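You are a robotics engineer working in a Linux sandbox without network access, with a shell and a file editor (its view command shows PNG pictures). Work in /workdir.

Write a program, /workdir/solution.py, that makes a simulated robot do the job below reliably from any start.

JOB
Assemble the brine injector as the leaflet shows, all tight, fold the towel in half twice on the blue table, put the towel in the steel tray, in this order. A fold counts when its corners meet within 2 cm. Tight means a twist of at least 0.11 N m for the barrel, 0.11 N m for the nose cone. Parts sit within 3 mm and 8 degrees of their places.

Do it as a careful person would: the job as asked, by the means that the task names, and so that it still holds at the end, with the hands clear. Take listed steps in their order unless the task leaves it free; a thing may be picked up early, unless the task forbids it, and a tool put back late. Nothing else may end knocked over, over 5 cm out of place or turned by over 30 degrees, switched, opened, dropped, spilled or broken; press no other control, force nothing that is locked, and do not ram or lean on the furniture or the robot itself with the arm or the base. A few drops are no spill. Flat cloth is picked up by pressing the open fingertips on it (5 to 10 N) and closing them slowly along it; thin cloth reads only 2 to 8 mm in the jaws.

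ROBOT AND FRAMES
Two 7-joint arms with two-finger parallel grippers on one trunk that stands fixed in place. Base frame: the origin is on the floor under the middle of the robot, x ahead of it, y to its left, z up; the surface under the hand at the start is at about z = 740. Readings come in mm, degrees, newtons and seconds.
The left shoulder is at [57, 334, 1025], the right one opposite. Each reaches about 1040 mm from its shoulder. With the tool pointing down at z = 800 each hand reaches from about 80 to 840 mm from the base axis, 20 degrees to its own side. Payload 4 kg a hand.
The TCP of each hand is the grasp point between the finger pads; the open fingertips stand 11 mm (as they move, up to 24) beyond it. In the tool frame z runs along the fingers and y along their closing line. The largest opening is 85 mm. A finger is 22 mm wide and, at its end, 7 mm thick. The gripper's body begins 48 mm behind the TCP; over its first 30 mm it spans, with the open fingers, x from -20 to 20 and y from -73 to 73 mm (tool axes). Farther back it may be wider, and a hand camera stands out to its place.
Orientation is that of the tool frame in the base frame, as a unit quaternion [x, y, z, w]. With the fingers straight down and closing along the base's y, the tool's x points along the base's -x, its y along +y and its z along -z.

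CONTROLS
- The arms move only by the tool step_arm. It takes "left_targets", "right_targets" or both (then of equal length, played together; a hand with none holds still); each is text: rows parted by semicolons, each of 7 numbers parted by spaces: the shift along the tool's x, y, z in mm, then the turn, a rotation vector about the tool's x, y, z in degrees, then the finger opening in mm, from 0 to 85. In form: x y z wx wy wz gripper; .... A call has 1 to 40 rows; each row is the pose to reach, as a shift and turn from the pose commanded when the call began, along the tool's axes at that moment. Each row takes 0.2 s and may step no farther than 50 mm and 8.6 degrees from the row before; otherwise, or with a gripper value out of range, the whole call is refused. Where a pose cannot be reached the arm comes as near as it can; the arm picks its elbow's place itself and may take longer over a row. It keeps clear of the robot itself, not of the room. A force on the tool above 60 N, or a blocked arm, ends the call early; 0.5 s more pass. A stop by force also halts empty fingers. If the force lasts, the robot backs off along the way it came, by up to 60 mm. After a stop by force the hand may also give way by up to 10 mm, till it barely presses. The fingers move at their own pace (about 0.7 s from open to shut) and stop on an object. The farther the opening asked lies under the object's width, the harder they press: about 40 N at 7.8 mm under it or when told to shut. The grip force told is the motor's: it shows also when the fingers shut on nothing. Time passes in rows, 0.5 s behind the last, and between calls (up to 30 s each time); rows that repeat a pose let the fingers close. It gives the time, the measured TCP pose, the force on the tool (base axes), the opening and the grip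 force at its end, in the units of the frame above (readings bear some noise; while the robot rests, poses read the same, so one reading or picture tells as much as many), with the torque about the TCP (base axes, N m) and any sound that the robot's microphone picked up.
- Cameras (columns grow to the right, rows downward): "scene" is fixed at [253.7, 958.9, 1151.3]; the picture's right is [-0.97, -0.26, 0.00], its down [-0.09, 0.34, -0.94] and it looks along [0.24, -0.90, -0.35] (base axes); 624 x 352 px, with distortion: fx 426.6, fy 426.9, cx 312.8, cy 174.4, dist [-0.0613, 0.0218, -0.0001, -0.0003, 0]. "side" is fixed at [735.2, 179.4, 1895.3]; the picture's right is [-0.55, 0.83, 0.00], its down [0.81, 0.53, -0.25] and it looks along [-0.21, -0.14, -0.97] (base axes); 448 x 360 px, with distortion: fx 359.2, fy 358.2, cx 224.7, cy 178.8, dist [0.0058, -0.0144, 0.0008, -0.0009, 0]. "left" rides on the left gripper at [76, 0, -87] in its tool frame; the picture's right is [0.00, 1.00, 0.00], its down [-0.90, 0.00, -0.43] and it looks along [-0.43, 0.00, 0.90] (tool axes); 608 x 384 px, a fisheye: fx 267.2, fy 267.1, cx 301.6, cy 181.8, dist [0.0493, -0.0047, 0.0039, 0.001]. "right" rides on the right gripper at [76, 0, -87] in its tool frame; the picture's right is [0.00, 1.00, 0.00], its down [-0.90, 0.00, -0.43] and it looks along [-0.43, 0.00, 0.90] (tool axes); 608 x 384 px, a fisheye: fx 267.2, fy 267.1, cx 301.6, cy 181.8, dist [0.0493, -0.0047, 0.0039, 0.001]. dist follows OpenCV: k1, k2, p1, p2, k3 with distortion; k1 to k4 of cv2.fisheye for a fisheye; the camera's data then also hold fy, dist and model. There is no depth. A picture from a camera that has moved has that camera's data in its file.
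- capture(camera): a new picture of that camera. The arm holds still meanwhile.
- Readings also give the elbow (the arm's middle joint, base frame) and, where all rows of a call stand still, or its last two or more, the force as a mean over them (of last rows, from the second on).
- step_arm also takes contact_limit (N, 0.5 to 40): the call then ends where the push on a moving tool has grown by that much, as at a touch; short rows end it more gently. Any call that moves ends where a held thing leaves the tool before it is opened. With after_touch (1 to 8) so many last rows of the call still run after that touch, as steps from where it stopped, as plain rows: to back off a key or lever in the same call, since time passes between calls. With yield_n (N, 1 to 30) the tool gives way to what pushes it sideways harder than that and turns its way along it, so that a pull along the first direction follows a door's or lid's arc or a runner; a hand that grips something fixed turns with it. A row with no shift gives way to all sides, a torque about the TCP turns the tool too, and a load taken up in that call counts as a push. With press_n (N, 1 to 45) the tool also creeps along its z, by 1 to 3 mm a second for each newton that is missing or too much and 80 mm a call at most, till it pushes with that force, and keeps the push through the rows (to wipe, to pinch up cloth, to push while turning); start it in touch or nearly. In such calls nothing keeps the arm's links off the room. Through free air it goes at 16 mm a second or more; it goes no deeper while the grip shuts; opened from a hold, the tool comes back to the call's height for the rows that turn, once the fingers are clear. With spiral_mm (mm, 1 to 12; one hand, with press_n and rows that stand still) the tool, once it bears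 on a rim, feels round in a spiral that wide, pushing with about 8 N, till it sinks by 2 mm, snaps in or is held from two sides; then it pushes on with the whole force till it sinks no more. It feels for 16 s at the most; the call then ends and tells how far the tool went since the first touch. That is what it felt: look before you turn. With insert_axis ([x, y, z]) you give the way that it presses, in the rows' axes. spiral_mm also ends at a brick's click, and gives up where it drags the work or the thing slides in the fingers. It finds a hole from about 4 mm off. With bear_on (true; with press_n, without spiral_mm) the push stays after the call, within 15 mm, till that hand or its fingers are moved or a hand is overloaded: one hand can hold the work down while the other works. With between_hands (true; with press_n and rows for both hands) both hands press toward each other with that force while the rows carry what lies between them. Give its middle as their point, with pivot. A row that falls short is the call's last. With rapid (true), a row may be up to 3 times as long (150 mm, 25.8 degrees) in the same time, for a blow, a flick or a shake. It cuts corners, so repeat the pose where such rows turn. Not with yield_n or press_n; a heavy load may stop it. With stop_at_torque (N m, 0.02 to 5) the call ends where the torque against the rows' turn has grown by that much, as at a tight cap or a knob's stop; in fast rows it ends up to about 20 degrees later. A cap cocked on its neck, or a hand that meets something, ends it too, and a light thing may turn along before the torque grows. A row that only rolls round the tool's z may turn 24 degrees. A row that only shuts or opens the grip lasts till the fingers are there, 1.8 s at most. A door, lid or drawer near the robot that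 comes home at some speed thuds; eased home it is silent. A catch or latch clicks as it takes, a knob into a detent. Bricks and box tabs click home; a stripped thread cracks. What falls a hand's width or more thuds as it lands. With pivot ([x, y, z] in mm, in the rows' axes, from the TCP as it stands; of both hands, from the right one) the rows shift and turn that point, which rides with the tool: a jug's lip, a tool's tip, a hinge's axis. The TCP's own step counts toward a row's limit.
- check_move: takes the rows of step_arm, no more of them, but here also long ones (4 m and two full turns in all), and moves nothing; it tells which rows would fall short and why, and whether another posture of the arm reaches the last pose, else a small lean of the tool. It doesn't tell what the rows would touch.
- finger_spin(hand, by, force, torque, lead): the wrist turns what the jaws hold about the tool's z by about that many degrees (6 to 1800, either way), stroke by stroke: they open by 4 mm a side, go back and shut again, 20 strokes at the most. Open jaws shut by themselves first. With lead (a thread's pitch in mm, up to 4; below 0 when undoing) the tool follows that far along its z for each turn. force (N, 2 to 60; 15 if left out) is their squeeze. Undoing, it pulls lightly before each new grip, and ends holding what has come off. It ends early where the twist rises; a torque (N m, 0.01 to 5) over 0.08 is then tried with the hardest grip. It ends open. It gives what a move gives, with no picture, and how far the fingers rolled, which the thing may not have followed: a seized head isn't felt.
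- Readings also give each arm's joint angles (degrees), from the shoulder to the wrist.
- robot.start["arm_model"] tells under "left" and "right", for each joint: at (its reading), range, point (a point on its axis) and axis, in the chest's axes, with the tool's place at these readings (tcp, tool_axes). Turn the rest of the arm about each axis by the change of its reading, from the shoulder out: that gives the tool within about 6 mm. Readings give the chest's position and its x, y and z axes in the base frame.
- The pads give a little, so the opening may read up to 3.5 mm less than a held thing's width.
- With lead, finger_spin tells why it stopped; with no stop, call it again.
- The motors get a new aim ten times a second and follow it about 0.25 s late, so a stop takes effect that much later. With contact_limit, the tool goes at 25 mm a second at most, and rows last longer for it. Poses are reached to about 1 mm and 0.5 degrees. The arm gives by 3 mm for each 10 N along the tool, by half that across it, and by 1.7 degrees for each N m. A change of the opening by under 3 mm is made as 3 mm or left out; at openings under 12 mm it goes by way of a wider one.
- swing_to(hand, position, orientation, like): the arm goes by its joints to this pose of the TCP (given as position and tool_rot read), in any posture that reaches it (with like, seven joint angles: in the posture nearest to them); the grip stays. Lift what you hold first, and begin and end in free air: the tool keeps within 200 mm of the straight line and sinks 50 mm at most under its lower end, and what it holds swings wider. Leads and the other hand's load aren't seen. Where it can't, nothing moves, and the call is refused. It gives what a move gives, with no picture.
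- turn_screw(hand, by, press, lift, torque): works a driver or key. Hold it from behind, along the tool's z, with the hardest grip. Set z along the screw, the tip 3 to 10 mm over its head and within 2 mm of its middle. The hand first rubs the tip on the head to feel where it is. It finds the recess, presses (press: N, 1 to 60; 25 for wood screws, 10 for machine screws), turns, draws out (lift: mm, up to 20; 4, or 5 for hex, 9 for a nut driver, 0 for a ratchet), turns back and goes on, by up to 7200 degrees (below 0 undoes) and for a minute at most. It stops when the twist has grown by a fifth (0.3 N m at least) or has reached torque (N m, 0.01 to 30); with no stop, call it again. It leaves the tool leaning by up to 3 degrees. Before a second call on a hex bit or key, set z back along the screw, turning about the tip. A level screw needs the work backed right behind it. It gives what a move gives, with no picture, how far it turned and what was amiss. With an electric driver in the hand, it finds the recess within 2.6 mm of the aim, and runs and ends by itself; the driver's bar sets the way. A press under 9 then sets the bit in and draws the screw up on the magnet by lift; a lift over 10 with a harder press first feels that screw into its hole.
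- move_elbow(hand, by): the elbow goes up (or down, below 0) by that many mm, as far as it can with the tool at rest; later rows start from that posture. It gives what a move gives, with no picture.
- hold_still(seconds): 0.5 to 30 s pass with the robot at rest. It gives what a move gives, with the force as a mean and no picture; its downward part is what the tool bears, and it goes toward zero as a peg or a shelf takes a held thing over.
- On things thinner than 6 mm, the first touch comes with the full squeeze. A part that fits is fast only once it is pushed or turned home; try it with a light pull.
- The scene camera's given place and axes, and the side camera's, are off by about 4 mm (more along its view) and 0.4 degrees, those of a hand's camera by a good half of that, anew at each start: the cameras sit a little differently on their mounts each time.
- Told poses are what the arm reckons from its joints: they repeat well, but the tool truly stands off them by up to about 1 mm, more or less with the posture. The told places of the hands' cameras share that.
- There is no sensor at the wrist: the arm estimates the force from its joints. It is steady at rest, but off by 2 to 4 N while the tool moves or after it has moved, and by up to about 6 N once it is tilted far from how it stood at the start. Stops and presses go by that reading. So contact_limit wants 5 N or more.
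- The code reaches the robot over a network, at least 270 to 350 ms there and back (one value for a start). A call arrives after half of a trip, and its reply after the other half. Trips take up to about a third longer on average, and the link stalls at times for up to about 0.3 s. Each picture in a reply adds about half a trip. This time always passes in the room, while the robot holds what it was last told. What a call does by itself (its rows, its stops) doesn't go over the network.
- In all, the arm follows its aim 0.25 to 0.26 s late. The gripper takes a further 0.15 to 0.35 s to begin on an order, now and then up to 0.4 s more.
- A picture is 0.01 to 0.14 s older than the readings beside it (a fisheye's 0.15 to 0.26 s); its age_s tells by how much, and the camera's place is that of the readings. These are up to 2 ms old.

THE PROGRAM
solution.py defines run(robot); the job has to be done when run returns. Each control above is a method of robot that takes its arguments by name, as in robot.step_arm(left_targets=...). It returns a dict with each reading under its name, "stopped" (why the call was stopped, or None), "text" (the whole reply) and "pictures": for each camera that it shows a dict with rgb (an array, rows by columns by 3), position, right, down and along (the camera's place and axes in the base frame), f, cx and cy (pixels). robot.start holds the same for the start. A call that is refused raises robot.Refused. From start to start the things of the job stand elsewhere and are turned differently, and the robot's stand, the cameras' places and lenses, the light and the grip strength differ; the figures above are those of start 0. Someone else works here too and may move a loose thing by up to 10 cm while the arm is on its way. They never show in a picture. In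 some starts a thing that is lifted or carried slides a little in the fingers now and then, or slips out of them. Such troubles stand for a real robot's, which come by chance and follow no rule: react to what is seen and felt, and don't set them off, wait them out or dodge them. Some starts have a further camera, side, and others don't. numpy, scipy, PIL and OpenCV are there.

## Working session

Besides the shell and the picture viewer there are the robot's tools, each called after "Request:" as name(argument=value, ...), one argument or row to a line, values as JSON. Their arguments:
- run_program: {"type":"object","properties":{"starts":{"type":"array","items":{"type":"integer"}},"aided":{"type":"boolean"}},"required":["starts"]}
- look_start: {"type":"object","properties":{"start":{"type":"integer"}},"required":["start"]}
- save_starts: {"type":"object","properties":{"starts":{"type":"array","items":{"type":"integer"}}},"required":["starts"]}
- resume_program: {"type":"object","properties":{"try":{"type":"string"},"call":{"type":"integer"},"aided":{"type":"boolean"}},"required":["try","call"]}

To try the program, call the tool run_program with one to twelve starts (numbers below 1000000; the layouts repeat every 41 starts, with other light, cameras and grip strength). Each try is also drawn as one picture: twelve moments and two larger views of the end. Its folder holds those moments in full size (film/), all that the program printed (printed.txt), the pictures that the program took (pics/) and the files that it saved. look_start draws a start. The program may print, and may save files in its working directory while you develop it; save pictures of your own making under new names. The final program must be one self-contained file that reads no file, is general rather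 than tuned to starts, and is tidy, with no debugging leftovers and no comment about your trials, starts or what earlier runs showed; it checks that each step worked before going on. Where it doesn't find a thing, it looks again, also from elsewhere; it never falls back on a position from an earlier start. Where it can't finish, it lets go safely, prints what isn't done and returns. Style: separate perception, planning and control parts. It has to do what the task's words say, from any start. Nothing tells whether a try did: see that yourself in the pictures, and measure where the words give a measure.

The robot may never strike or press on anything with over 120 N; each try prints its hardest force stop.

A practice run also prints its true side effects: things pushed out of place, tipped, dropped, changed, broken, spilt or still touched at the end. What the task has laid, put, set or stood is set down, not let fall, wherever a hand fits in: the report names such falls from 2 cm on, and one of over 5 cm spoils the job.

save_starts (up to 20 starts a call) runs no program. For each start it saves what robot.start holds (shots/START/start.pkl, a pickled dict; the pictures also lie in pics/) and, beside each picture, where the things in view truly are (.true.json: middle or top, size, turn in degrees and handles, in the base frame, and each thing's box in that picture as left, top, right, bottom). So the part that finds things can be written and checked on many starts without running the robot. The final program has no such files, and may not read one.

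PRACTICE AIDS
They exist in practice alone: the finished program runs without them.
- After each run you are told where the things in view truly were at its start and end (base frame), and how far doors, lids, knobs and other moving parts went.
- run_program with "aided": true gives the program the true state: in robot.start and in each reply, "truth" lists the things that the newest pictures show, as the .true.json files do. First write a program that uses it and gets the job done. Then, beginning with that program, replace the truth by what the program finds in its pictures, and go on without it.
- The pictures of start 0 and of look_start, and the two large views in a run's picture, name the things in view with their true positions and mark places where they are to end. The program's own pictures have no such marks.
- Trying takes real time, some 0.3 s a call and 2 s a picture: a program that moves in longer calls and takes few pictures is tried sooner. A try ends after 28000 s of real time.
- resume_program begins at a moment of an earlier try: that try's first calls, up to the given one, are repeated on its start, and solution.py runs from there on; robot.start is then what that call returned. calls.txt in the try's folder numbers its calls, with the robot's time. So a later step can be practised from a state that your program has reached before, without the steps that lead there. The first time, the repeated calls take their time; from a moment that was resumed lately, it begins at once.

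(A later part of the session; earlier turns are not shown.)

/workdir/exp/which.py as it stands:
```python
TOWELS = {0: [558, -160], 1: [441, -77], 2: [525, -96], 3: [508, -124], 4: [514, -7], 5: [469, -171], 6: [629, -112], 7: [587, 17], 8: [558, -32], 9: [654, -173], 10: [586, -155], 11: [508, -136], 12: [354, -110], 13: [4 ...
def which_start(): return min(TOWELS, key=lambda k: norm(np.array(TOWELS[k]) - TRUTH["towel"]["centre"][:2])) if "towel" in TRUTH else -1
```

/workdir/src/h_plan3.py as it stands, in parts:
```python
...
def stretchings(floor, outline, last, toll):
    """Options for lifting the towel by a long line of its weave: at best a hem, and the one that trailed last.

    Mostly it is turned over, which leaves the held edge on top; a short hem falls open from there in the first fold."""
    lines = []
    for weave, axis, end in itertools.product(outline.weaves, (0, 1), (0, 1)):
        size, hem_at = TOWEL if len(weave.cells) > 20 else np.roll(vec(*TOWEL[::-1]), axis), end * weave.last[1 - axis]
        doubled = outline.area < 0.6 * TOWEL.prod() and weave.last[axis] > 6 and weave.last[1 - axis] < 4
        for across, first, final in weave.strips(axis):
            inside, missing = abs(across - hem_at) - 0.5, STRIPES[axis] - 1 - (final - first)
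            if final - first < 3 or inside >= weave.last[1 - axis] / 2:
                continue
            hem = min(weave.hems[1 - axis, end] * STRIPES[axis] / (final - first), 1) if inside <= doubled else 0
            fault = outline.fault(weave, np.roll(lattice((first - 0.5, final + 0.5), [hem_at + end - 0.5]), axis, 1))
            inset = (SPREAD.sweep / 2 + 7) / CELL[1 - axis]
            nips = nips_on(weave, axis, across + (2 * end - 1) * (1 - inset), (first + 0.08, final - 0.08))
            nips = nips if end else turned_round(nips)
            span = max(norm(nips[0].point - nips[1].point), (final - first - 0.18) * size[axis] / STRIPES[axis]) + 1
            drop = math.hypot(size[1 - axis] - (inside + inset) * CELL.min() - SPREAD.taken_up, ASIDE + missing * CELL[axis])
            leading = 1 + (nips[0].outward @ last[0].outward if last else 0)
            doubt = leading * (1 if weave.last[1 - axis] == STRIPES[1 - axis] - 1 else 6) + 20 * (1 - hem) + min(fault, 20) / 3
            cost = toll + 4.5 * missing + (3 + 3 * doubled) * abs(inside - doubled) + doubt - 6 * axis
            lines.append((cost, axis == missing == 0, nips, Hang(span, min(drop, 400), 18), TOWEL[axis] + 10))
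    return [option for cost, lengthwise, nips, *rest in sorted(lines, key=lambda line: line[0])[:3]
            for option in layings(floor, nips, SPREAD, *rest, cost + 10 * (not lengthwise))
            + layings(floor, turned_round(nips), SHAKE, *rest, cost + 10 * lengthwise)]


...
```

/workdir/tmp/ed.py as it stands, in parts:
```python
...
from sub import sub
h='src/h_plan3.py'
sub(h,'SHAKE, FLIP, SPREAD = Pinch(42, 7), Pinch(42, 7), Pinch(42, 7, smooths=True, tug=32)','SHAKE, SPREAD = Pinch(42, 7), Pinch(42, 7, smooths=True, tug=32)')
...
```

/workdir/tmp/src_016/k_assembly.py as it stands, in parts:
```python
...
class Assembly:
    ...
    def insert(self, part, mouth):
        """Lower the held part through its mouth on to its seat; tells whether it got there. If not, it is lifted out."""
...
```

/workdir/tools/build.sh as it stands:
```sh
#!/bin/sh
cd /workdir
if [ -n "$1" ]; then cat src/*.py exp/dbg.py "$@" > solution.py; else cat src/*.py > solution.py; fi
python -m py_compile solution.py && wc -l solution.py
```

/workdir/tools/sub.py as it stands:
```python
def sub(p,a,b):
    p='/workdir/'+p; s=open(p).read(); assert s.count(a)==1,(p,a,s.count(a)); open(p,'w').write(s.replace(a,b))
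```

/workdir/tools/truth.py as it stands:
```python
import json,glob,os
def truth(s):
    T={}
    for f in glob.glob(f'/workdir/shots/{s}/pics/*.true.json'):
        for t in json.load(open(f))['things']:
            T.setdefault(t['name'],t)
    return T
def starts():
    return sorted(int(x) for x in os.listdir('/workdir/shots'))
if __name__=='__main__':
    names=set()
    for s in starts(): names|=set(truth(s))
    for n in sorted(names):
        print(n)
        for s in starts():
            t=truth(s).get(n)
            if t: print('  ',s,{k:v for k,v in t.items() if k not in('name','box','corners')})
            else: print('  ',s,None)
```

```bash
cd /workdir; cat src/g_towel.py; cat exp/e13.py; cat tools/dry.sh; cat tmp/fk4.py | head -80
```

```text
# ---------------------------------------------------------------------------
# Perception: the towel
# ---------------------------------------------------------------------------

TOWEL, STRIPES = vec(350, 290), np.array([9, 8])
CELL = TOWEL / STRIPES
FRINGE = 3.0  # by which the outline in a picture is wider than the cloth


def squares_of(crossings, red_at):
    """The squares of the check, as indices of four crossings anticlockwise."""
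    links = {i: [] for i in range(len(crossings))}
    for i, j in spatial.cKDTree(crossings).query_pairs(49):
        if norm(crossings[i] - crossings[j]) > 24 and red_at(np.linspace(crossings[i], crossings[j], 9)[None]).min() > 0.45:
            links[i].append(j)
            links[j].append(i)
    squares = []
    for a, near in links.items():
        for b, d in itertools.permutations(near, 2):
            for c in set(links[b]) & set(links[d]) - {a}:
                p, q, r, s = crossings[[a, b, c, d]]
                if np.cross(q - p, s - p)[2] > 0.8 * norm(q - p) * norm(s - p) and norm(p + r - q - s) < 9:
                    squares.append((a, b, c, d))
    return squares


def patches_of(squares):
    """Group squares that share sides. Each patch gives its crossings' indices, and its squares, by complex place."""
    beside, patches = {square[:2]: square for square in squares}, []
    while beside:
        a, b = next(iter(beside))
        nodes, cells, sides = {0j: a, 1 + 0j: b}, set(), [(0j, 1 + 0j)]
        for p, q in sides:
            square = beside.pop((nodes[p], nodes[q]), ())
            places = (p, q, q + 1j * (q - p), p + 1j * (q - p))
            if square and all(nodes[place] == i if place in nodes else i not in nodes.values() for place, i in zip(places, square)):
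                nodes.update(zip(places, square))
                cells.add(sum(places) / 4)
                for k in range(4):
                    beside.pop((square[k - 1], square[k]), None)
                    sides.append((places[k], places[k - 1]))
        patches.append((nodes, cells))
    return sorted(patches, key=lambda patch: -len(patch[1]))


class Weave:
    """A patch of the towel that lies open. Places count stripes from the patch's first, along the towel's length and width."""

    def __init__(self, outline, crossings, nodes, cells):
        self.points = crossings[list(nodes.values())]
        places, cells = (np.array([(z.real, z.imag) for z in group]) for group in (nodes, cells))
        self.places, self.cells = places - places.min(0), cells - places.min(0)
        pitches = [np.percentile([norm(crossings[nodes[z + step]] - crossings[i]) for z, i in nodes.items() if z + step in nodes], 65)
                   for step in (1, 1j)]
        if np.argmax(pitches + 99 * (self.places.max(0) >= STRIPES[1])):
            self.places, self.cells = self.places[:, ::-1], self.cells[:, ::-1]
        self.last = self.places.max(0)
        self.hems = np.array([[self.hem_share(outline, axis, end) for end in (0, 1)] for axis in (0, 1)])

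    def frame(self, place):
        """Rows: the point at a place, and the steps from there to the next stripes."""
        offsets = self.places - place
        weights = np.exp(-0.5 * (offsets ** 2).sum(1, keepdims=True) / 0.8) + 1e-3
        return np.linalg.lstsq(weights * np.pad(offsets, ((0, 0), (1, 0)), constant_values=1), weights * self.points, rcond=None)[0]

    def hem_share(self, outline, axis, end):
        """Along how much of its whole length the first or last stripe has the cloth's edge half a square beyond it."""
        frames = np.array([self.frame(place) for place in self.places[self.places[:, axis] == end * self.last[axis]]])
        probes = frames[:, None, 0] + (2 * end - 1) * vec(0.28, 0.72, 1.0)[:, None] * frames[:, None, 1 + axis]
        cloth = outline.value("cloth", probes) > 0.5
        return np.where(outline.in_view(probes)[:, 1], ~cloth[:, 1:].any(1), 0.75)[cloth[:, 0]].sum() / STRIPES[1 - axis]

    def strips(self, axis):
        """Each row of squares that runs along an axis, as its place across and its first and last stripe."""
        rows = [self.cells[self.cells[:, 1 - axis] == across, axis] for across in np.arange(0.5, self.last[1 - axis])]
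        return [(across + 0.5, row.min() - 0.5, row.max() + 0.5) for across, row in enumerate(rows)]


class Outline:
    """The towel in one view, laid on the table's plane: its edge, run through anticlockwise, and its open patches."""

    STEP = 1.5

    def __init__(self, view, things, centre, reach=330.0):
        self.view, self.level = view, TABLE_Z + 2
        self.points, self.weaves, self.area = np.zeros((0, 3)), [], 0.0
        grid = np.stack(np.meshgrid(*[np.arange(-reach, reach, self.STEP)] * 2, [0], indexing="ij"), -1)[:, :, 0]
        grid += vec(*centre[:2], self.level)
        others = [body for name, body in things.items() if name not in ("table", "table top", "towel", "tray")]
        self.open = np.float32(view.without(*others).open_to_view & ~view.silhouette(others, 1))
        self.top = things["table top"]
        stripes, white = self.value("stripe", grid), self.value("white", grid)
        before_tray = sample(np.float32(view.silhouette([things["tray"]], 5)), view.project(grid)) > 0
        cloth = np.where(before_tray, cv2.morphologyEx(stripes, cv2.MORPH_CLOSE, disc(18)),
                         cv2.GaussianBlur(self.value("cloth", grid), (0, 0), 1.0)) > 0.5
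        cloth = cv2.morphologyEx(np.uint8(cloth & self.in_view(grid)), cv2.MORPH_OPEN, disc(2))
        count, labels = cv2.connectedComponents(cloth)
        striped = ndimage.sum(np.minimum(*(cv2.blur(layer, (17, 17)) for layer in (stripes, white))), labels, range(count))
        if count < 2 or striped[1:].max() < 150:
            return
        towel = labels == 1 + striped[1:].argmax()
        contour = max(cv2.findContours(np.uint8(towel), cv2.RETR_EXTERNAL, cv2.CHAIN_APPROX_NONE)[0], key=len)
        self.area = cv2.contourArea(contour) * self.STEP ** 2
        self.trace(grid[contour[:, 0, 1], contour[:, 0, 0]])
        blurred = cv2.GaussianBlur(stripes, (0, 0), 3.2)
        crossings = grid[ndimage.binary_dilation(towel, disc(3)) & (blurred == ndimage.maximum_filter(blurred, 11)) & (blurred > 0.45)]
        patches = patches_of(squares_of(crossings, functools.partial(self.value, "stripe")))
        self.weaves = [Weave(self, crossings, *patch) for patch in patches[:3]]

    def value(self, colour, points):
        return sample(self.view.likeness(colour), self.view.project(points))

    def in_view(self, points):
        on_top = (np.abs(self.top.pose.inverse() @ points) < TABLE_TOP.vertices.max(0) - [5, 5, -99]).all(-1)
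        return on_top & (sample(self.open, self.view.project(points)) > 0.9)

    def trace(self, ring):
        """Lay evenly spaced points on the edge of the cloth."""
        ring = ring[::-1] if np.cross(ring, np.roll(ring, -1, 0))[:, 2].sum() < 0 else ring
        for settle in (True, False):
            ring = ndimage.gaussian_filter1d(ring, 1.5, axis=0, mode="wrap")
            run = np.append(0, np.cumsum(np.linalg.norm(np.roll(ring, -1, 0) - ring, axis=1)))
            ring = np.stack([np.interp(np.arange(0, run[-1], self.STEP), run, np.append(k, k[0])) for k in ring.T], 1)
            self.normals = np.cross(units(ndimage.gaussian_filter1d(ring, 3, axis=0, order=1, mode="wrap")), Z)
            if settle:
                inside = self.value("cloth", ring[:, None] + self.normals[:, None] * np.linspace(-3.5, 3.5, 15)[:, None])
                ring = ring + self.normals * (7.5 * inside.mean(1) - 3.75)[:, None]
        self.points = ring
        self.free = self.in_view(ring[:, None] + 7 * self.normals[:, None])[:, 0]

    def corners(self):
        """Bends of the edge that may be the towel's own corners, best first: (the chance of that, point, the ways of its two sides)."""
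        local, found = lattice(*[np.arange(4.0, 38, 2)] * 2), []
        patterns = np.exp(-0.5 * (np.abs(local - lattice(*[(17, 20, 23)] * 2)[:, None]).min(-1) / 4.5) ** 2)
        patterns = units(patterns - patterns.mean(1, keepdims=True))
        for i in np.flatnonzero(self.free)[::2]:
            sides = self.points[(i + np.outer((1, -1), range(4, 22))) % len(self.points)]
            ways, (first, second) = units(sides[:, 9:].mean(1) - sides[:, :9].mean(1)), sides.mean(1)
            if np.cross(*ways)[2] > 0.7:
                vertex = first + ways[0] * np.cross(second - first, ways[1])[2] / np.cross(*ways)[2]
                red = self.value("stripe", (vertex + local @ ways)[None])[0]
                likeness = (patterns @ unit(red - red.mean())).max() - norm(vertex - self.points[i]) / 40
                found.append((np.interp(likeness, (-1, 0.5, 0.65, 0.85, 1), (0, 0.2, 0.68, 0.96, 1)), self.points[i], ways))
        found.sort(key=lambda corner: -corner[0])
        return [corner for k, corner in enumerate(found) if all(norm(corner[1] - better[1]) > 25 for better in found[:k])]

    def farthest_from(self, points):
        """The point of the edge that is farthest from all of these, and the ways of the edge from there."""
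        i = spatial.distance.cdist(self.points, points).min(1).argmax()
        return self.points[i], units(self.points.take((i + 25, i - 25), 0, mode="wrap") - self.points[i])

    def fault(self, weave, places):
        """How far, at worst, the edge is from some places of a weave."""
        return spatial.distance.cdist([weave.frame(place)[0] for place in places], self.points).min(1).max()

    def rectangle(self, way):
        """The rectangle that fits best: its pose, with x as near to this way as may be, its depth that way and its width."""
        yaw = np.angle(((self.normals[self.free] @ (1, 1j, 0)) ** 4).sum(), deg=True) / 4
        yaw = bearing(way) + wrap(yaw - bearing(way), 90)
        ways = np.array([heading(yaw + 90 * i) for i in range(4)])
        reaches = np.array([np.median(self.points[np.argsort(self.normals @ way)[-len(self.points) // 7:]] @ way) for way in ways])
        return on_table(*((reaches[:2] - reaches[2:]) / 2 @ ways[:2])[:2], yaw), *reaches[:2] + reaches[2:]

    def open_ends(self, pose):
        """The right and left end of a folded towel's open edge, in its rectangle's frame: of the outline, and of the top layer."""
        weave, ring, ends = self.weaves[0], (pose.inverse() @ self.points)[:, :2], []
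        tops = (pose.inverse() @ [weave.frame(place)[0] for place in lattice(*((-0.5, last + 0.5) for last in weave.last))])[:, :2]
        for outward in (vec(-1, -1), vec(-1, 1)):
            distances = np.linalg.norm(ring - outward * np.percentile(outward * ring, 85, axis=0), axis=1)
            tip = outward * (np.percentile(outward * ring[distances < distances.min() + 30], 90, axis=0) - FRINGE)
            ends.append((tip, tops[np.linalg.norm(tops - tip, axis=1).argmin()]))
        return np.swapaxes(ends, 0, 1)

    def fold_gap(self, way, spine, depth):
        """How far apart the corners are of a towel that was folded to these sizes, with its spine lying this way.

        Layers that don't match make the outline too large at the open edge, or stand out from under the top one."""
        pose, deep, wide = self.rectangle(way)
        if not self.weaves or abs(deep - depth) > 40 or abs(wide - spine) > 40:
            return np.inf
        tips, tops = self.open_ends(pose)
        uncovered = np.linalg.norm(tops - tips, axis=1)
        return max(math.hypot(np.ptp(tips[:, 1]) - spine, 2 * (deep / 2 - FRINGE - tips[:, 0].min() - depth)),
                   uncovered.max() if spine > 200 else uncovered.min())

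    def share_in(self, tray):
        return (np.abs(tray.pose.inverse() @ self.points) < TRAY.vertices.max(0) + 3).all(1).mean()

    def body(self, height):
        (x, y), sizes, yaw = cv2.minAreaRect(np.float32(self.points[:, :2]))
        return Body(Shape(Box(vec(*sizes, 0) / -2, vec(*sizes, 2 * height) / 2)), on_table(x, y, yaw))

    def likeness_near(self, point, view):
        """How well a later view agrees with this one round a point (1 at best), or None where it shows too little."""
        spots = vec(*point[:2], self.level) + lattice(*[np.arange(-51, 52, 3.0)] * 2, [0])[None]
        seen = self.in_view(spots) & (sample(np.float32(view.open_to_view), view.project(spots)) > 0.9)
        if seen.sum() < 150:
            return None

        def pattern(view, spots):
            layers = np.array([sample(view.likeness(colour), view.project(spots))[seen] for colour in ("stripe", "cloth")])
            return unit((layers - layers.mean(1, keepdims=True)).ravel())

        before = pattern(self.view, spots)
        return max(before @ pattern(view, spots + shift) for shift in lattice(*[(-6, -3, 0, 3, 6)] * 2, [0]))
class TimeUp(BaseException): pass
def cap_time(rig, limit):
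    old = Rig.call
    def call(self, *a, **k):
        if self.reply['t'] > limit: raise TimeUp()
        return old(self, *a, **k)
    Rig.call = call
def true_gap(n):
    c = np.array(TRUTH['towel']['own_corners'], float); g = sorted(norm((a - b)[:2]) for a, b in itertools.combinations(c, 2))
    return g[1] if n == 1 else g[-1]
_is_folded = TowelWork.is_folded
def is_folded(self, outline, stowed):
    r = _is_folded(self, outline, stowed); g = true_gap(len(self.folds))
    log('PRINT fold', len(self.folds), 'stowed' * bool(stowed), 'seen', r, 'true %.0f' % g, 'in %.2f' % outline.share_in(self.rig.things['tray']))
    return g < (26, 40)[len(self.folds) - 1] or bool(stowed)
TowelWork.is_folded = is_folded
_run = TowelWork.run
def run_on(self):
    while True:
        _run(self); print('stowed at %.0f, gap %.0f' % (self.rig.reply['t'], true_gap(2))); self.folds = []
TowelWork.run = run_on
def run(robot):
    global HANG
    rig, scout = begin(robot); log('START', which_start(), time.time())
    try:
        HANG = True; cap_time(rig, 500)
        guarded(rig, lambda: towel_only(rig, scout))
    except TimeUp:
        log('TIMEUP'); print('time up')
#!/bin/bash
# dry.sh EXTRA STARTS... : dry run on the kinematic stand-in
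cd /workdir; X=$1; shift; [ "$X" = - ] && X=
tools/build.sh exp/e8.py exp/which.py tmp/fk3.py $X >/dev/null; cp solution.py tmp/sol_fake.py
SOL=/workdir/tmp/sol_fake.py tools/par.sh tools/fake.py "$@" 2>&1 | grep -v "^At the\|^FAIL\|^The " | cut -c1-400
def run(robot):
    rig, scout = begin(robot)
    guarded(rig, lambda: towel_only(rig, scout))
```

```bash
cd /workdir; python - <<'E'
import sys; sys.path.insert(0,'tools')
from sub import sub
sub('src/h_plan3.py','if final - first < 3 or','if final - first < 4 or')
sub('src/h_plan3.py','cost = toll + 4.5 * missing + (3','cost = toll + 4.5 * missing + 6 * (final - first < 5) + (3')
sub('exp/e13.py','(26, 40)','(35, 60)')
E
cat tools/fake.py | head -120; cat tools/par.sh; cat tmp/fk3.py
```

```text
"""Kinematic stand-in for the robot: catches coding errors before a real try."""
import sys,pickle,json,glob,os,copy,time
import numpy as np
from scipy.spatial.transform import Rotation
sys.path.insert(0,'/workdir/tools')
from truth import truth
class Refused(Exception): pass
class Fake:
    Refused=Refused; grip=cloth=2.5; spins=0
    def __init__(self,s,G):
        self.G=G; self.start=pickle.load(open(f'/workdir/shots/{s}/start.pkl','rb')); self.start['truth']=list(truth(s).values())
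        self.r={k:v for k,v in self.start.items() if k not in('pictures','truth')}; self.r['stopped']=None; self.r['text']=''
        self.K={n:G['Kinematics'](self.start,n) for n in('left','right')}
    def pose(self,n): return self.G['Pose'](self.r[n+'_position'],Rotation.from_quat(self.r[n+'_tool_rot']).as_matrix())
    def swing_to(self,hand,position,orientation,like):
        self.r=dict(self.r); self.r['t']+=1.3+np.abs(np.array(like)-self.r[hand+'_joint angles']).max()/20
        self.r[hand+'_position']=position; self.r[hand+'_tool_rot']=orientation; self.r[hand+'_joint angles']=like; return self.r
    def step_arm(self,**kw):
        self.r=dict(self.r)
        for n in('left','right'):
            if n+'_targets' in kw:
                rows=np.array([[float(x) for x in r.split()] for r in kw[n+'_targets'].split(';')]); assert len(rows)<=40
                Ps=[self.G['Pose'](np.zeros(3))]+[self.G['Pose'](r[:3],self.G['from_rotvec'](r[3:6])) for r in rows]
                g=np.max([a.gap(b) for a,b in zip(Ps,Ps[1:])],axis=0)
                if g[0]>50 or g[1]>8.6: print('FAKE: row too long',g); raise Refused('row')
                for r_ in Ps[1:-1]:
                    q,c=self.K[n].postures([self.pose(n)@r_]); c=c[0]+np.abs(q[0]-self.r[n+'_joint angles']).max(-1)/3
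                    if np.isfinite(c.min()): self.r[n+'_joint angles']=q[0,c.argmin()].tolist()
                P=self.pose(n)@self.G['Pose'](rows[-1,:3],self.G['from_rotvec'](rows[-1,3:6]))
                self.r[n+'_position']=P.p.tolist(); self.r[n+'_tool_rot']=Rotation.from_matrix(P.R).as_quat().tolist(); self.r[n+'_gripper_width']=max(rows[-1,6],self.grip if n=='left' else self.cloth)
                q,c=self.K[n].postures([P]); c=c[0]+np.abs(q[0]-self.r[n+'_joint angles']).max(-1)/3
                if np.isinf(c.min()): print('FAKE: out of reach',n,P.p)
                else: self.r[n+'_joint angles']=q[0,c.argmin()].tolist()
        self.r['t']+=1.0+0.2*len(rows); return self.r
    def check_move(self,**kw): return {'text':'every row is in reach','stopped':None}
    def hold_still(self,**kw): return self.r
    def finger_spin(self,**kw):
        self.spins+=1; r=dict(self.r); r['t']+=65 if self.spins%2 else 5; self.r=dict(r); r.update({'stopped':'twist','text':'fingers rolled: %d'%(690 if self.spins%2 else 2)}); return r
    def capture(self,camera):
        pic=dict(self.start['pictures'][camera]); G=self.G
        if camera in('left','right'):
            C=self.pose(camera)@G['CAMERA']; pic.update(position=C.p,right=C.R[:,0],down=C.R[:,1],along=C.R[:,2])
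            if 'render' in G: pic['rgb']=G['render'](pic,self)
        return {'pictures':{camera:pic},'stopped':None,'text':''}
if __name__=='__main__':
    d='/workdir/tmp/fake/'+sys.argv[1]; os.makedirs(d,exist_ok=True); os.chdir(d)
    for s in sys.argv[1:]:
        for f in glob.glob('*.pkl'): os.remove(f)
        G={}; exec(compile(open(os.environ.get('SOL','/workdir/solution.py')).read(),'solution.py','exec'),G); t=time.time()
        F=Fake(int(s),G); G['SEED']=int(s); G['run'](F); print(s,'sim %.0f cpu %.1f'%(F.r['t'],time.time()-t),'swings',open('log.txt').read().count('swing_to'),{l.strip() for l in open('log.txt') if l.startswith('PRINT') or ('Error' in l or 'Failure' in l or 'Trouble' in l) and 'raise' not in l},flush=True)
#!/bin/bash
# par.sh script starts... : run on two cores
S=$1; shift; export OMP_NUM_THREADS=1 OPENBLAS_NUM_THREADS=1
printf '%s\n' "$@" | xargs -P2 -n1 python $S
exec(open('/workdir/tmp/fk2.py').read())
def pickle_dump(*a): pass
pickle = type('P', (), {'dump': staticmethod(pickle_dump)})
def find_furniture(views):
    T = TRUTH; t = np.array(T['blue table']['top']); b = T['drying board']
    l = T.get('leaflet', {'yaw': -90, 'centre': t + [130, 10, 0]}); R = turn(Z, wrap(l['yaw'] + 90, 180))
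    th = {'table top': Body(TABLE_TOP, Pose(t)), 'stand': Body(STAND, Pose(t + [-50, 245, 0]), colour='white'), 'board': Body(BOARD, on_table(*b['centre'][:2], b['yaw'] + 90)),
          'tray': Body(TRAY, on_table(*T['tray'].get('top', T['tray'].get('centre'))[:2], T['tray']['yaw'])), 'leaflet': Body(LEAFLET, Pose(vec(*l['centre'][:2], 740) - R @ vec(96, 0, 0), R @ LEAFLET_LEAN))}
    th["leaflet's foot"] = Body(LEAFLET_FOOT, Pose(th['leaflet'].pose.p, R))
    CLOTH.update(pose=on_table(*T['towel']['centre'][:2], 37 * SEED), size=(230, 220), cut=(-10, -120)[SEED % 2]); CLOTH['tray'] = th['tray']
    return {n: (b, 1) for n, b in th.items()}
def find_tray(views): return CLOTH['tray'], 1
def camera_mount(*a): return Pose(np.zeros(3))
def refine(body, *a, **k): return body, 1
def find_towel(*a): return heap_round(np.array(TRUTH['towel']['centre']) + 95 * Lathe.CIRCLE, 55)
def search(part, *a): return true_body(part.name), 0.9
def recognise(part, views, spot, things, reach): return things[part.name], 0.9
class Evidence:
    def __init__(self, view, part, things): self.part = part
def match(*a): return 0.9
Scout.mind_board = lambda self, view: True
class StandViews:
    known = []
    def __init__(self, views, things, part, pose): self.things, self.part = things, part
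    def mouth(self): return self.things['stand'].pose @ vec(self.part.place, 0, self.part.entry)
    def held(self, pose, tool): return self.part.at(pose)
    def seated(self, pose): return self.part.at(pose), 0.9
_take, _bring, _release, _press = Assembly.take, Assembly.bring, Assembly.release, Assembly.press
def take(self, step): self.rig.robot.robot.grip = step.pick.hold.width; self.part = step.part; return _take(self, step)
def release(self, arm, access): _release(self, arm, access); self.rig.robot.robot.grip = 2.5
def bring(self, pose, step, limit=6):
    low = TABLE_Z + self.part.seat + 1 - pose.p[2]
    _bring(self, pose.shifted(max(low, 0) * Z), step, limit); return low > 0
def press(self, clicks): self.rig.clicks += (SEED % 2 == 0 or not self.hand.load)
Assembly.take, Assembly.bring, Assembly.release, Assembly.press = take, bring, release, press
_pinch = TowelWork.pinch
def pinch(self, *a): self.rig.robot.robot.grip = self.rig.robot.robot.cloth = 2.2 + 1.3 * len(self.folds); return _pinch(self, *a)
TowelWork.pinch = pinch
_handle2 = TowelWork.handle
def handle(self, options, outline):
    r = _handle2(self, options, outline)
    if r and len(self.folds) == 2: CLOTH.update(pose=Pose(CLOTH['tray'].pose.p * [1, 1, 0] + [0, 0, 740], CLOTH['pose'].R))
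    return r
TowelWork.handle = handle
```

```bash
cd /workdir; python - <<'E'
import sys; sys.path.insert(0,'tools')
from sub import sub
sub('tools/fake.py',"'swings',open","'rss',__import__('resource').getrusage(0).ru_maxrss//1024,'swings',open")
E
time tools/dry.sh tmp/fk4.py 5 22 2 7; free -m
```

```text
FAKE: out of reach left [ 352.  -309.5  934.4]
5 sim 46 cpu 1.5 rss 210 swings 0 {"NameError: name 'FLIP' is not defined", "PRINT FAIL NameError: name 'FLIP' is not defined"}
22 sim 56 cpu 2.6 rss 179 swings 0 {"NameError: name 'FLIP' is not defined", "PRINT FAIL NameError: name 'FLIP' is not defined"}
7 sim 45 cpu 1.4 rss 212 swings 0 {"PRINT FAIL NameError: name 'FLIP' is not defined", "NameError: name 'FLIP' is not defined"}
FAKE: out of reach left [397.9 184.6 776.8]
FAKE: out of reach left [397.9 184.6 776.8]
FAKE: out of reach left [377.  196.6 826.2]
2 sim 58 cpu 8.7 rss 180 swings 0 {"NameError: name 'FLIP' is not defined", "PRINT FAIL NameError: name 'FLIP' is not defined"}
               total        used        free      shared  buff/cache   available
Mem:            3984         380        3421          13         412        3604
Swap:              0           0           0
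real	0m10.930s
user	0m14.964s
sys	0m0.470s
```

```bash
cd /workdir; grep -n "FLIP\|flap" exp/*.py tmp/fk*.py src/* | head; cat exp/e8.py; cat exp/dbg.py; cat tmp/fk2.py
```

```text
exp/e10.py:35:    global HANG, LAST_LEAN, LAST_HEIGHT, UNFLIPPED, SCOOP_LEAN, SCOOP
exp/e10.py:45:            if s in (12, 8): UNFLIPPED = -8
tmp/fk2.py:20:        CLOTH.update(pose=on_table(*self.spot[:2],bearing(self.spine)),size=size,cut=0,trim=50*(r.pinch is FLIP or r.pinch is SHAKE))
def tb(n):
    t = TRUTH[n]; return 'truth %s t%d y%d z%s' % (t['centre'], t['tilt'], t['yaw'], t['foot_top_z'])
def tw():
    t = TRUTH['towel']; c = np.array(t['own_corners'])
    return 'own %s open %s top %s' % ((c - [0, 0, 740]).astype(int).tolist(), t['lies_open'], t['top_z'] - 740), 'gaps', sorted(int(norm(a - b)) for a, b in itertools.combinations(c, 2)), {k: v for k, v in t.items() if k not in ('name', 'centre', 'corners', 'own_corners', 'lies_open', 'top_z', 'box')} or ''
def safe(f, *a):
    try: return f(*a)
    except Exception as e: return '-'
def wrap_method(owner, name, before=None, after=None):
    old = owner[name] if isinstance(owner, dict) else getattr(owner, name)
    def new(*a, **k):
        try: before and before(*a, **k)
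        except Exception: log('SPYERR', traceback.format_exc())
        t0 = time.process_time()
        r = old(*a, **k); CPU[0] = time.process_time() - t0
        try: after and after(r, *a, **k)
        except Exception: log('SPYERR', traceback.format_exc())
        return r
    if isinstance(owner, dict): owner[name] = new
    else: setattr(owner, name, new)
CPU = [0]
def tag(t): TAG[0] = t
def spy_all(rig):
    G = globals(); now = lambda: 't=%.0f' % rig.reply['t']
    real_print = print
    G['print'] = lambda *a, **k: real_print(*a, **k) if k else (real_print(*a), log('PRINT', *a))
    wrap_method(Scout, 'survey', lambda s: tag('survey'), lambda r, s: [log('SURVEY', now(), n, b.middle, b.axis, safe(tb, n)) for n, b in s.things.items() if n in PART or n == 'stand'])
    wrap_method(G, 'search', None, lambda r, p, *a: log('SEARCH', p.name, r[0] and r[0].middle, '%.2f' % r[1], 'cpu %.1f' % CPU[0], safe(tb, p.name)))
    wrap_method(G, 'find_furniture', None, lambda r, v: log('FURN', [(n, b.pose.p[:2].round().tolist(), round(float(s), 2)) for n, (b, s) in r.items()]))
    wrap_method(G, 'find_tray', None, lambda r, v: log('TRAY', r[0].pose.p, '%.0f %.2f' % (bearing(r[0].pose.R[:, 0]), r[1]), TRUTH.get('tray', {}).get('top')))
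    wrap_method(Scout, 'hunt', lambda s, p, spot: (tag(p.name + ' hunt'), log('HUNT', p.name, spot, safe(tb, p.name))))
    wrap_method(Assembly, 'persist', lambda s, p, aim: (tag(p.name + ' look'), log('=====', p.name, aim, now())))
    wrap_method(G, 'plan_step', None, lambda r, *a: log('STEP', 'cpu %.1f' % CPU[0], r and ' '.join(map(str, (r.arm.name, r.part.name, r.kind, r.pick.hold.slant, 'hold', r.pick.hold.tool.p, 'costs', np.array([r.pick.hold.cost, r.pick.cost, r.place.cost]), 'open', r.pick.opening, r.place.opening, 'pick z', r.pick.tool.R[:, 2], 'place z', r.place.tool.R[:, 2])))))
    scores = []
    wrap_method(G, 'recognise', None, lambda r, *a: scores.append(r[1]))
    wrap_method(G, 'match', None, lambda r, e, b, reaches: len(reaches) == 1 and log('SEEN', e[0].part.name, b.middle, b.axis, 'scores %.2f %.2f' % (scores[-1], r), safe(tb, e[0].part.name)))
    wrap_method(Assembly, 'take', lambda s, step: tag(step.part.name + ' take'), lambda r, s, step: log('TAKEN', 'width %.1f' % step.arm.width))
    wrap_method(Assembly, 'line_up', lambda s, p, place: tag(p.name + ' align'), lambda r, s, p, place: log('MOUTH', r and r.p))
    wrap_method(StandViews, 'held', None, lambda r, s, pose, tool: log('HELD', s.part.name, r.middle, r.axis, 'change', (tool.inverse() @ r.middle) - (tool.inverse() @ (pose @ s.part.shape.middle)), rotvec(tool.R.T @ r.pose.R @ pose.R.T @ tool.R), 'off', s.mouth() - r.pose.p, 'known', [round(getattr(k, 'support', -1), 2) for k in s.known], 'cpu %.1f' % CPU[0], safe(tb, s.part.name)))
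    wrap_method(Assembly, 'bring', None, lambda r, s, *a: log('   bottom', (s.hand.pose @ s.hand.load.pose).p - TABLE_Z * Z, 'TOUCH' * bool(r)))
    wrap_method(Assembly, 'insert', lambda s, p, m: tag(p.name + ' insert'), lambda r, s, p, m: log('INSERT', r, (s.hand.pose @ s.hand.load.pose).p - TABLE_Z * Z))
    wrap_method(Assembly, 'press', None, lambda r, s, c: log('PRESSED', 'clicks', rig.clicks - c, s.hand.load and s.held_pose().p - TABLE_Z * Z))
    wrap_method(Assembly, 'press_down', lambda s, p, *a: (tag(p.name + ' pressdown'), log('PRESS DOWN')))
    wrap_method(Assembly, 'feel_for_way', lambda s, p, m: log('CAUGHT'), lambda r, s, p, m: log('FELT', r and r.p - m.p))
    wrap_method(Scout, 'mind_board', None, lambda r, *a: r or log('BOARD MOVED'))
    wrap_method(Assembly, 'spin', None, lambda r, s, *a: log('SPIN', r, {k: v for k, v in rig.reply.items() if not k.startswith(('left', 'right', 'chest', 'truth', 'text', 'pic'))}))
    wrap_method(Assembly, 'check', lambda s, p, seat: tag(p.name + ' done'))
    wrap_method(StandViews, 'seated', None, lambda r, s, pose: log('SEATED', s.part.name, r[0].pose.p - TABLE_Z * Z, 'rise %.1f' % (r[0].pose.p[2] - pose.p[2]), 'sup %.2f' % r[1], safe(tb, s.part.name)))
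    def looked(o, s):
        log('LOOK', now(), 'folds', len(s.folds), 'area %.2f' % (o.area / 101500), 'rect %.0f %.0f %.0f' % (*o.rectangle(s.spine)[1:], o.fold_gap(s.spine, *s.folds[-1]) if s.folds else 0), 'weaves', [(len(w.cells), w.last.astype(int).tolist(), w.hems.round(1).tolist()) for w in o.weaves[:2]], *safe(tw))
    wrap_method(TowelWork, 'inspect', lambda s: tag('inspect%d' % len(s.folds)), looked)
    def planned(r, *a):
        option, courses = r; tag('pre')
        if courses: log('PLAN', '%.1fs' % CPU[0], 'optcost %.1f' % option.cost, 'fold', np.array(option.folded), 'span %.0f' % (-norm(option.nips[0].point - option.nips[1].point) if option.hang.slack else option.hang.span), 'drop %.0f' % option.hang.drop, 'lean %.0f' % option.lean, {id(SPREAD): 'SPREAD', id(CARRY): 'CARRY'}.get(id(option.pinch), '-'), 'front %.0f way %.0f' % (bearing(front_of(option.nips)), bearing(option.way)), [(c.arm.name, round(float(c.cost), 1), c.poses[1].p.round().tolist(), round(angle_between(c.poses[1].R[:, 2], -Z))) for c in courses], 'nips', [n.point[:2].round().tolist() for n in option.nips])
    wrap_method(G, 'plan_handling', None, planned)
    def drawn(r, s, courses, stages, step):
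        log('DRAW', stages.start, r, [c.arm.width for c in courses])
        if HANG and stages.start == 3 and stages.stop == 5 and courses[0].poses[5].p[2] < 950:
            tag('hang%d' % len(s.folds)); rig.robot.capture(camera='scene'); log('HANG', *safe(tw))
    wrap_method(TowelWork, 'tauten', None, lambda r, s, o, c: log('TAUT', r, '%.0f' % o.hang.span))
    wrap_method(Outline, 'corners', None, lambda r, s: log('CORNERS', [(round(float(t), 2), p[:2].round().tolist()) for t, p, _ in r[:4]]))
    wrap_method(TowelWork, 'draw', None, drawn)
    wrap_method(Outline, 'likeness_near', None, lambda r, *a: log('LIKE', r))
HANG = False
def begin(robot):
    robot = Spy(robot); rig = robot.rig = Rig(robot); spy_all(rig)
    return rig, Scout(rig)
def guarded(rig, *jobs):
    for job in jobs:
        try: job()
        except Exception: log('FAIL', traceback.format_exc()); print('FAIL', traceback.format_exc().splitlines()[-1]); rig.let_go()
    log('END t=%.0f cpu %.0f' % (rig.reply['t'], time.process_time()))
def towel_only(rig, scout):
    far = scout.overview()
    rig.things['injector'] = Body(Shape(Lathe((22, 70), (22, 240)), Box((-8, -40, 70), (8, 40, 85)), Lathe((8, 12), (8, 52), at=(-52, 0))), rig.things['stand'].pose)
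    rig.things.update({n: true_body(n) for n in PART if n in TRUTH})
    rig.things['towel'] = find_towel(far[2:], rig.things) or scout.hunt_towel()
    obstacles = Planner.obstacles; Planner.obstacles = lambda self, *a: obstacles(self, *a, *(n for n in PART if n != 'plunger'))
    TowelWork(rig, scout).run()
def assembly_only(rig, scout):
    scout.survey(); Assembly(rig, scout).run()
def run(robot):
    rig, scout = begin(robot)
    guarded(rig, lambda: assembly_only(rig, scout), lambda: TowelWork(rig, scout).run())


# ---- practice only ----
import pickle, time, traceback
np.set_printoptions(precision=1, suppress=True, linewidth=170)
LOG = open('log.txt', 'w')
TRUTH = {}
COUNT = [0]
TAG = ['']
PART = {p.name: p for p in PARTS}
def log(*a): print(*a, file=LOG, flush=True)
def take_truth(r):
    for t in r.get('truth') or []:
        TRUTH[{'steel tray': 'tray'}.get(t['name'], t['name'])] = t
class Spy:
    def __init__(self, robot):
        self.robot, self.start, self.Refused = robot, robot.start, robot.Refused
        self.last = robot.start; self.n = 0; self.rig = None
        take_truth(robot.start)
        pickle.dump(robot.start, open('start.pkl', 'wb'))
    def __getattr__(self, name):
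        def call(**kw):
            t0 = self.last.get('t', 0)
            try:
                r = getattr(self.robot, name)(**kw)
            except self.robot.Refused as e:
                log('REFUSED', name, {k: v for k, v in kw.items() if 'targets' not in k}, e); raise
            self.n += 1
            take_truth(r)
            if name == 'capture' and kw['camera'] == 'scene': pass
            elif name == 'capture':
                COUNT[0] += 1
                state = {k: v for k, v in self.last.items() if k not in ('pictures', 'text', 'truth', 'arm_model')}
                extra = {}
                if self.rig:
                    extra = dict(things={k: (b.pose.p, b.pose.R) for k, b in self.rig.things.items()},
                                 mounts={a.name: (a.mount.p, a.mount.R) for a in self.rig.arms},
                                 loads={a.name: a.load and (a.load.pose.p, a.load.pose.R) for a in self.rig.arms},
                                 table=dict(self.rig.table_colours))
                f = 'v%03d_%s_%s.pkl' % (COUNT[0], kw['camera'], TAG[0].replace(' ', '-'))
                pickle.dump({'pic': r['pictures'][kw['camera']], 'state': state, 'truth': r.get('truth'), **extra}, open(f, 'wb'))
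                log('  #%d %s' % (self.n, f))
            elif name == 'check_move':
                if 'every row is in reach' not in r['text']: log('  #%d check' % self.n, r['text'][:300])
            elif 'left_position' in r:
                dq = max(np.abs(np.array(r[h + '_joint angles']) - self.last[h + '_joint angles']).max() for h in ('left', 'right'))
                self.last = r
                hands = [h for h in ('left', 'right') if kw.get('hand') == h or h + '_targets' in kw] or ['left']
                text = [l for l in r['text'].split('\n') if l and not l.startswith(('t:', 'left_', 'right_', 'chest', 'truth')) and 'joints allow a turn' not in l]
                opts = {k: v for k, v in kw.items() if 'targets' not in k and k not in ('hand', 'position', 'orientation', 'like')}
                log('  #%d %s t=%.1f' % (self.n, name, r['t']), *['%s %s F%s w%.1f' % (h[0], np.array(r[h + '_position']), np.array(r[h + '_ft_force']), r[h + '_gripper_width']) for h in hands],
                    opts or '', 'rows %d' % (1 + [v for k, v in kw.items() if 'targets' in k][0].count(';')) if name == 'step_arm' else '', 'q%d' % dq, ' '.join(text)[:400], ('dq %.0f' % np.abs(np.array(r[kw['hand'] + '_joint angles']) - kw['like']).max()) if 'like' in kw else '')
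            return r
        return call
def true_body(name):
    t = TRUTH[name]; shape = PART[name].shape
    yaw = t['yaw'] + (90 if name in ('plunger', 'winged cap') else 0)
    R = turn(Z, yaw) @ turn(Y, t['tilt'])
    p = resting(PART[name], t['centre'], R, max(740, t['foot_top_z'][0])); q = Pose(np.array(t['centre']) - R @ shape.middle, R)
    return PART[name].at(p if abs(p.p[2] - q.p[2]) < 1.1 else q)
CLOTH={}
def render(pic,F):
    if not CLOTH: return pic["rgb"]
    v=View(pic); px=np.stack(np.meshgrid(np.arange(608),np.arange(384)),-1); P=v.on_level(px,742); q=CLOTH['pose'].inverse()@P; L,W=CLOTH['size']
    im=np.zeros((384,608,3))+v.table_colour; white=v.table_colour/TABLE_BLUE*0.85
    inside=(np.abs(q[...,0])<L/2)&(np.abs(q[...,1])<W/2)
    inside&=q[...,0]<L/2-CLOTH.get('trim',0)
    if CLOTH['cut']: inside&=(q[...,0]+q[...,1]<CLOTH['cut'])
    cell=CELL if CLOTH.get('long',L>W) else CELL[::-1]
    st=(np.abs((q[...,:2]+(L/2,W/2))%cell-cell/2)<4).any(-1)
    im[inside]=white; im[inside&st]=white*(0.85,0.3,0.3)
    return np.clip(im,0,255).astype(np.uint8)
_h=TowelWork.handle
def _handle(self,options,outline):
    n=len(self.folds)
    r=_h(self,options,outline)
    if r:
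        span=r.hang.span
        size=(r.folded[1]+4,r.folded[0]+4) if r.folded else (self.folds[-1][1]+4,self.folds[-1][0]+4) if n else (290,350) if span>255 else (350,290)
        CLOTH.update(pose=on_table(*self.spot[:2],bearing(self.spine)),size=size,cut=0,trim=50*(r.pinch is FLIP or r.pinch is SHAKE))
    return r
TowelWork.handle=_handle
```

```bash
cd /workdir; sed -i 's/(r.pinch is FLIP or r.pinch is SHAKE)/(r.pinch is SHAKE)/' tmp/fk2.py; time tools/dry.sh tmp/fk4.py 5 22 2 7 | grep -v "^FAKE: out"; grep -h "PLAN\|LOOK\|PRINT" tmp/fake/5/log.txt | cut -c1-220
```

```text
22 sim 179 cpu 10.4 rss 189 swings 0 set()
5 sim 205 cpu 11.8 rss 206 swings 0 set()
7 sim 182 cpu 11.1 rss 211 swings 0 set()
2 sim 181 cpu 17.2 rss 206 swings 0 set()
LOOK t=8 folds 0 area 0.05 rect 63 63 0 weaves [] own [[486, -116, 3], [555, -183, 16], [480, -217, 56], [361, -81, 3]] open 0.3 top 65.0 gaps [91, 97, 114, 129, 188, 219] 
PLAN 0.1s optcost 57.8 fold [] span 0 drop 390 lean 0 - front 5 way -90 [('left', 0.4, [542.0, -78.0, 764.0], 0)] nips [[542.0, -78.0]]
LOOK t=45 folds 0 area 0.76 rect 300 264 0 weaves [(35, [7, 6], [[0.4, 0.7], [0.2, 0.9]])] own [[486, -116, 3], [555, -183, 16], [480, -217, 56], [361, -81, 3]] open 0.3 top 65.0 gaps [91, 97, 114, 129, 188, 219] 
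PLAN 1.7s optcost 8.9 fold [] span 212 drop 313 lean 30 - front -90 way 0 [('right', 2.1, [259.0, 22.0, 766.0], 14), ('left', 3.8, [481.0, 22.0, 766.0], 14)] nips [[265.0, 22.0], [475.0, 22.0]]
LOOK t=77 folds 0 area 0.85 rect 300 290 0 weaves [(41, [7, 7], [[1.0, 0.5], [0.9, 0.7]])] own [[486, -116, 3], [555, -183, 16], [480, -217, 56], [361, -81, 3]] open 0.3 top 65.0 gaps [91, 97, 114, 129, 188, 219] 
PLAN 0.4s optcost 1.0 fold [] span 248 drop 308 lean 0 - front -0 way 0 [('right', 3.2, [301.0, -230.0, 764.0], 0), ('left', 0.8, [301.0, 16.0, 764.0], 0)] nips [[301.0, -230.0], [301.0, 16.0]]
LOOK t=108 folds 0 area 0.85 rect 300 290 0 weaves [(41, [7, 7], [[1.0, 0.5], [0.9, 0.7]])] own [[486, -116, 3], [555, -183, 16], [480, -217, 56], [361, -81, 3]] open 0.3 top 65.0 gaps [91, 97, 114, 129, 188, 219] 
PLAN 0.4s optcost 3.4 fold [290. 175.] span 254 drop 159 lean 0 - front 180 way 180 [('left', 0.3, [452.0, 21.0, 764.0], 0), ('right', 2.6, [452.0, -233.0, 764.0], 0)] nips [[452.0, 21.0], [452.0, -233.0]]
LOOK t=135 folds 1 area 0.51 rect 178 295 19 weaves [(20, [6, 4], [[0.0, 0.5], [0.8, 0.8]])] own [[486, -116, 3], [555, -183, 16], [480, -217, 56], [361, -81, 3]] open 0.3 top 65.0 gaps [91, 97, 114, 129, 188, 219] 
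PLAN 0.3s optcost 0.5 fold [175. 145.] span 139 drop 110 lean 30 - front 90 way 90 [('right', 1.4, [458.0, -107.0, 766.0], 14), ('left', 1.1, [313.0, -107.0, 764.0], 0)] nips [[452.0, -107.0], [313.0, -107.0]]
LOOK t=167 folds 2 area 0.25 rect 148 180 5 weaves [(12, [4, 3], [[0.0, 0.5], [0.6, 0.5]])] own [[486, -116, 3], [555, -183, 16], [480, -217, 56], [361, -81, 3]] open 0.3 top 65.0 gaps [91, 97, 114, 129, 188, 219] 
PLAN 0.1s optcost 0.3 fold [] span 0 drop 60 lean 0 CARRY front 90 way 69 [('right', 2.7, [375.0, -87.0, 764.0], 0)] nips [[375.0, -87.0]]
LOOK t=205 folds 2 area 0.24 rect 148 179 4 weaves [(12, [4, 3], [[0.0, 0.5], [0.6, 0.6]])] own [[486, -116, 3], [555, -183, 16], [480, -217, 56], [361, -81, 3]] open 0.3 top 65.0 gaps [91, 97, 114, 129, 188, 219] 
real	0m28.420s
user	0m50.626s
sys	0m0.741s
```

```bash
cd /workdir; tools/build.sh exp/e8.py exp/which.py exp/e13.py; rm -rf tmp/src_017; cp -r src tmp/src_017
```

```text
3348 solution.py
```

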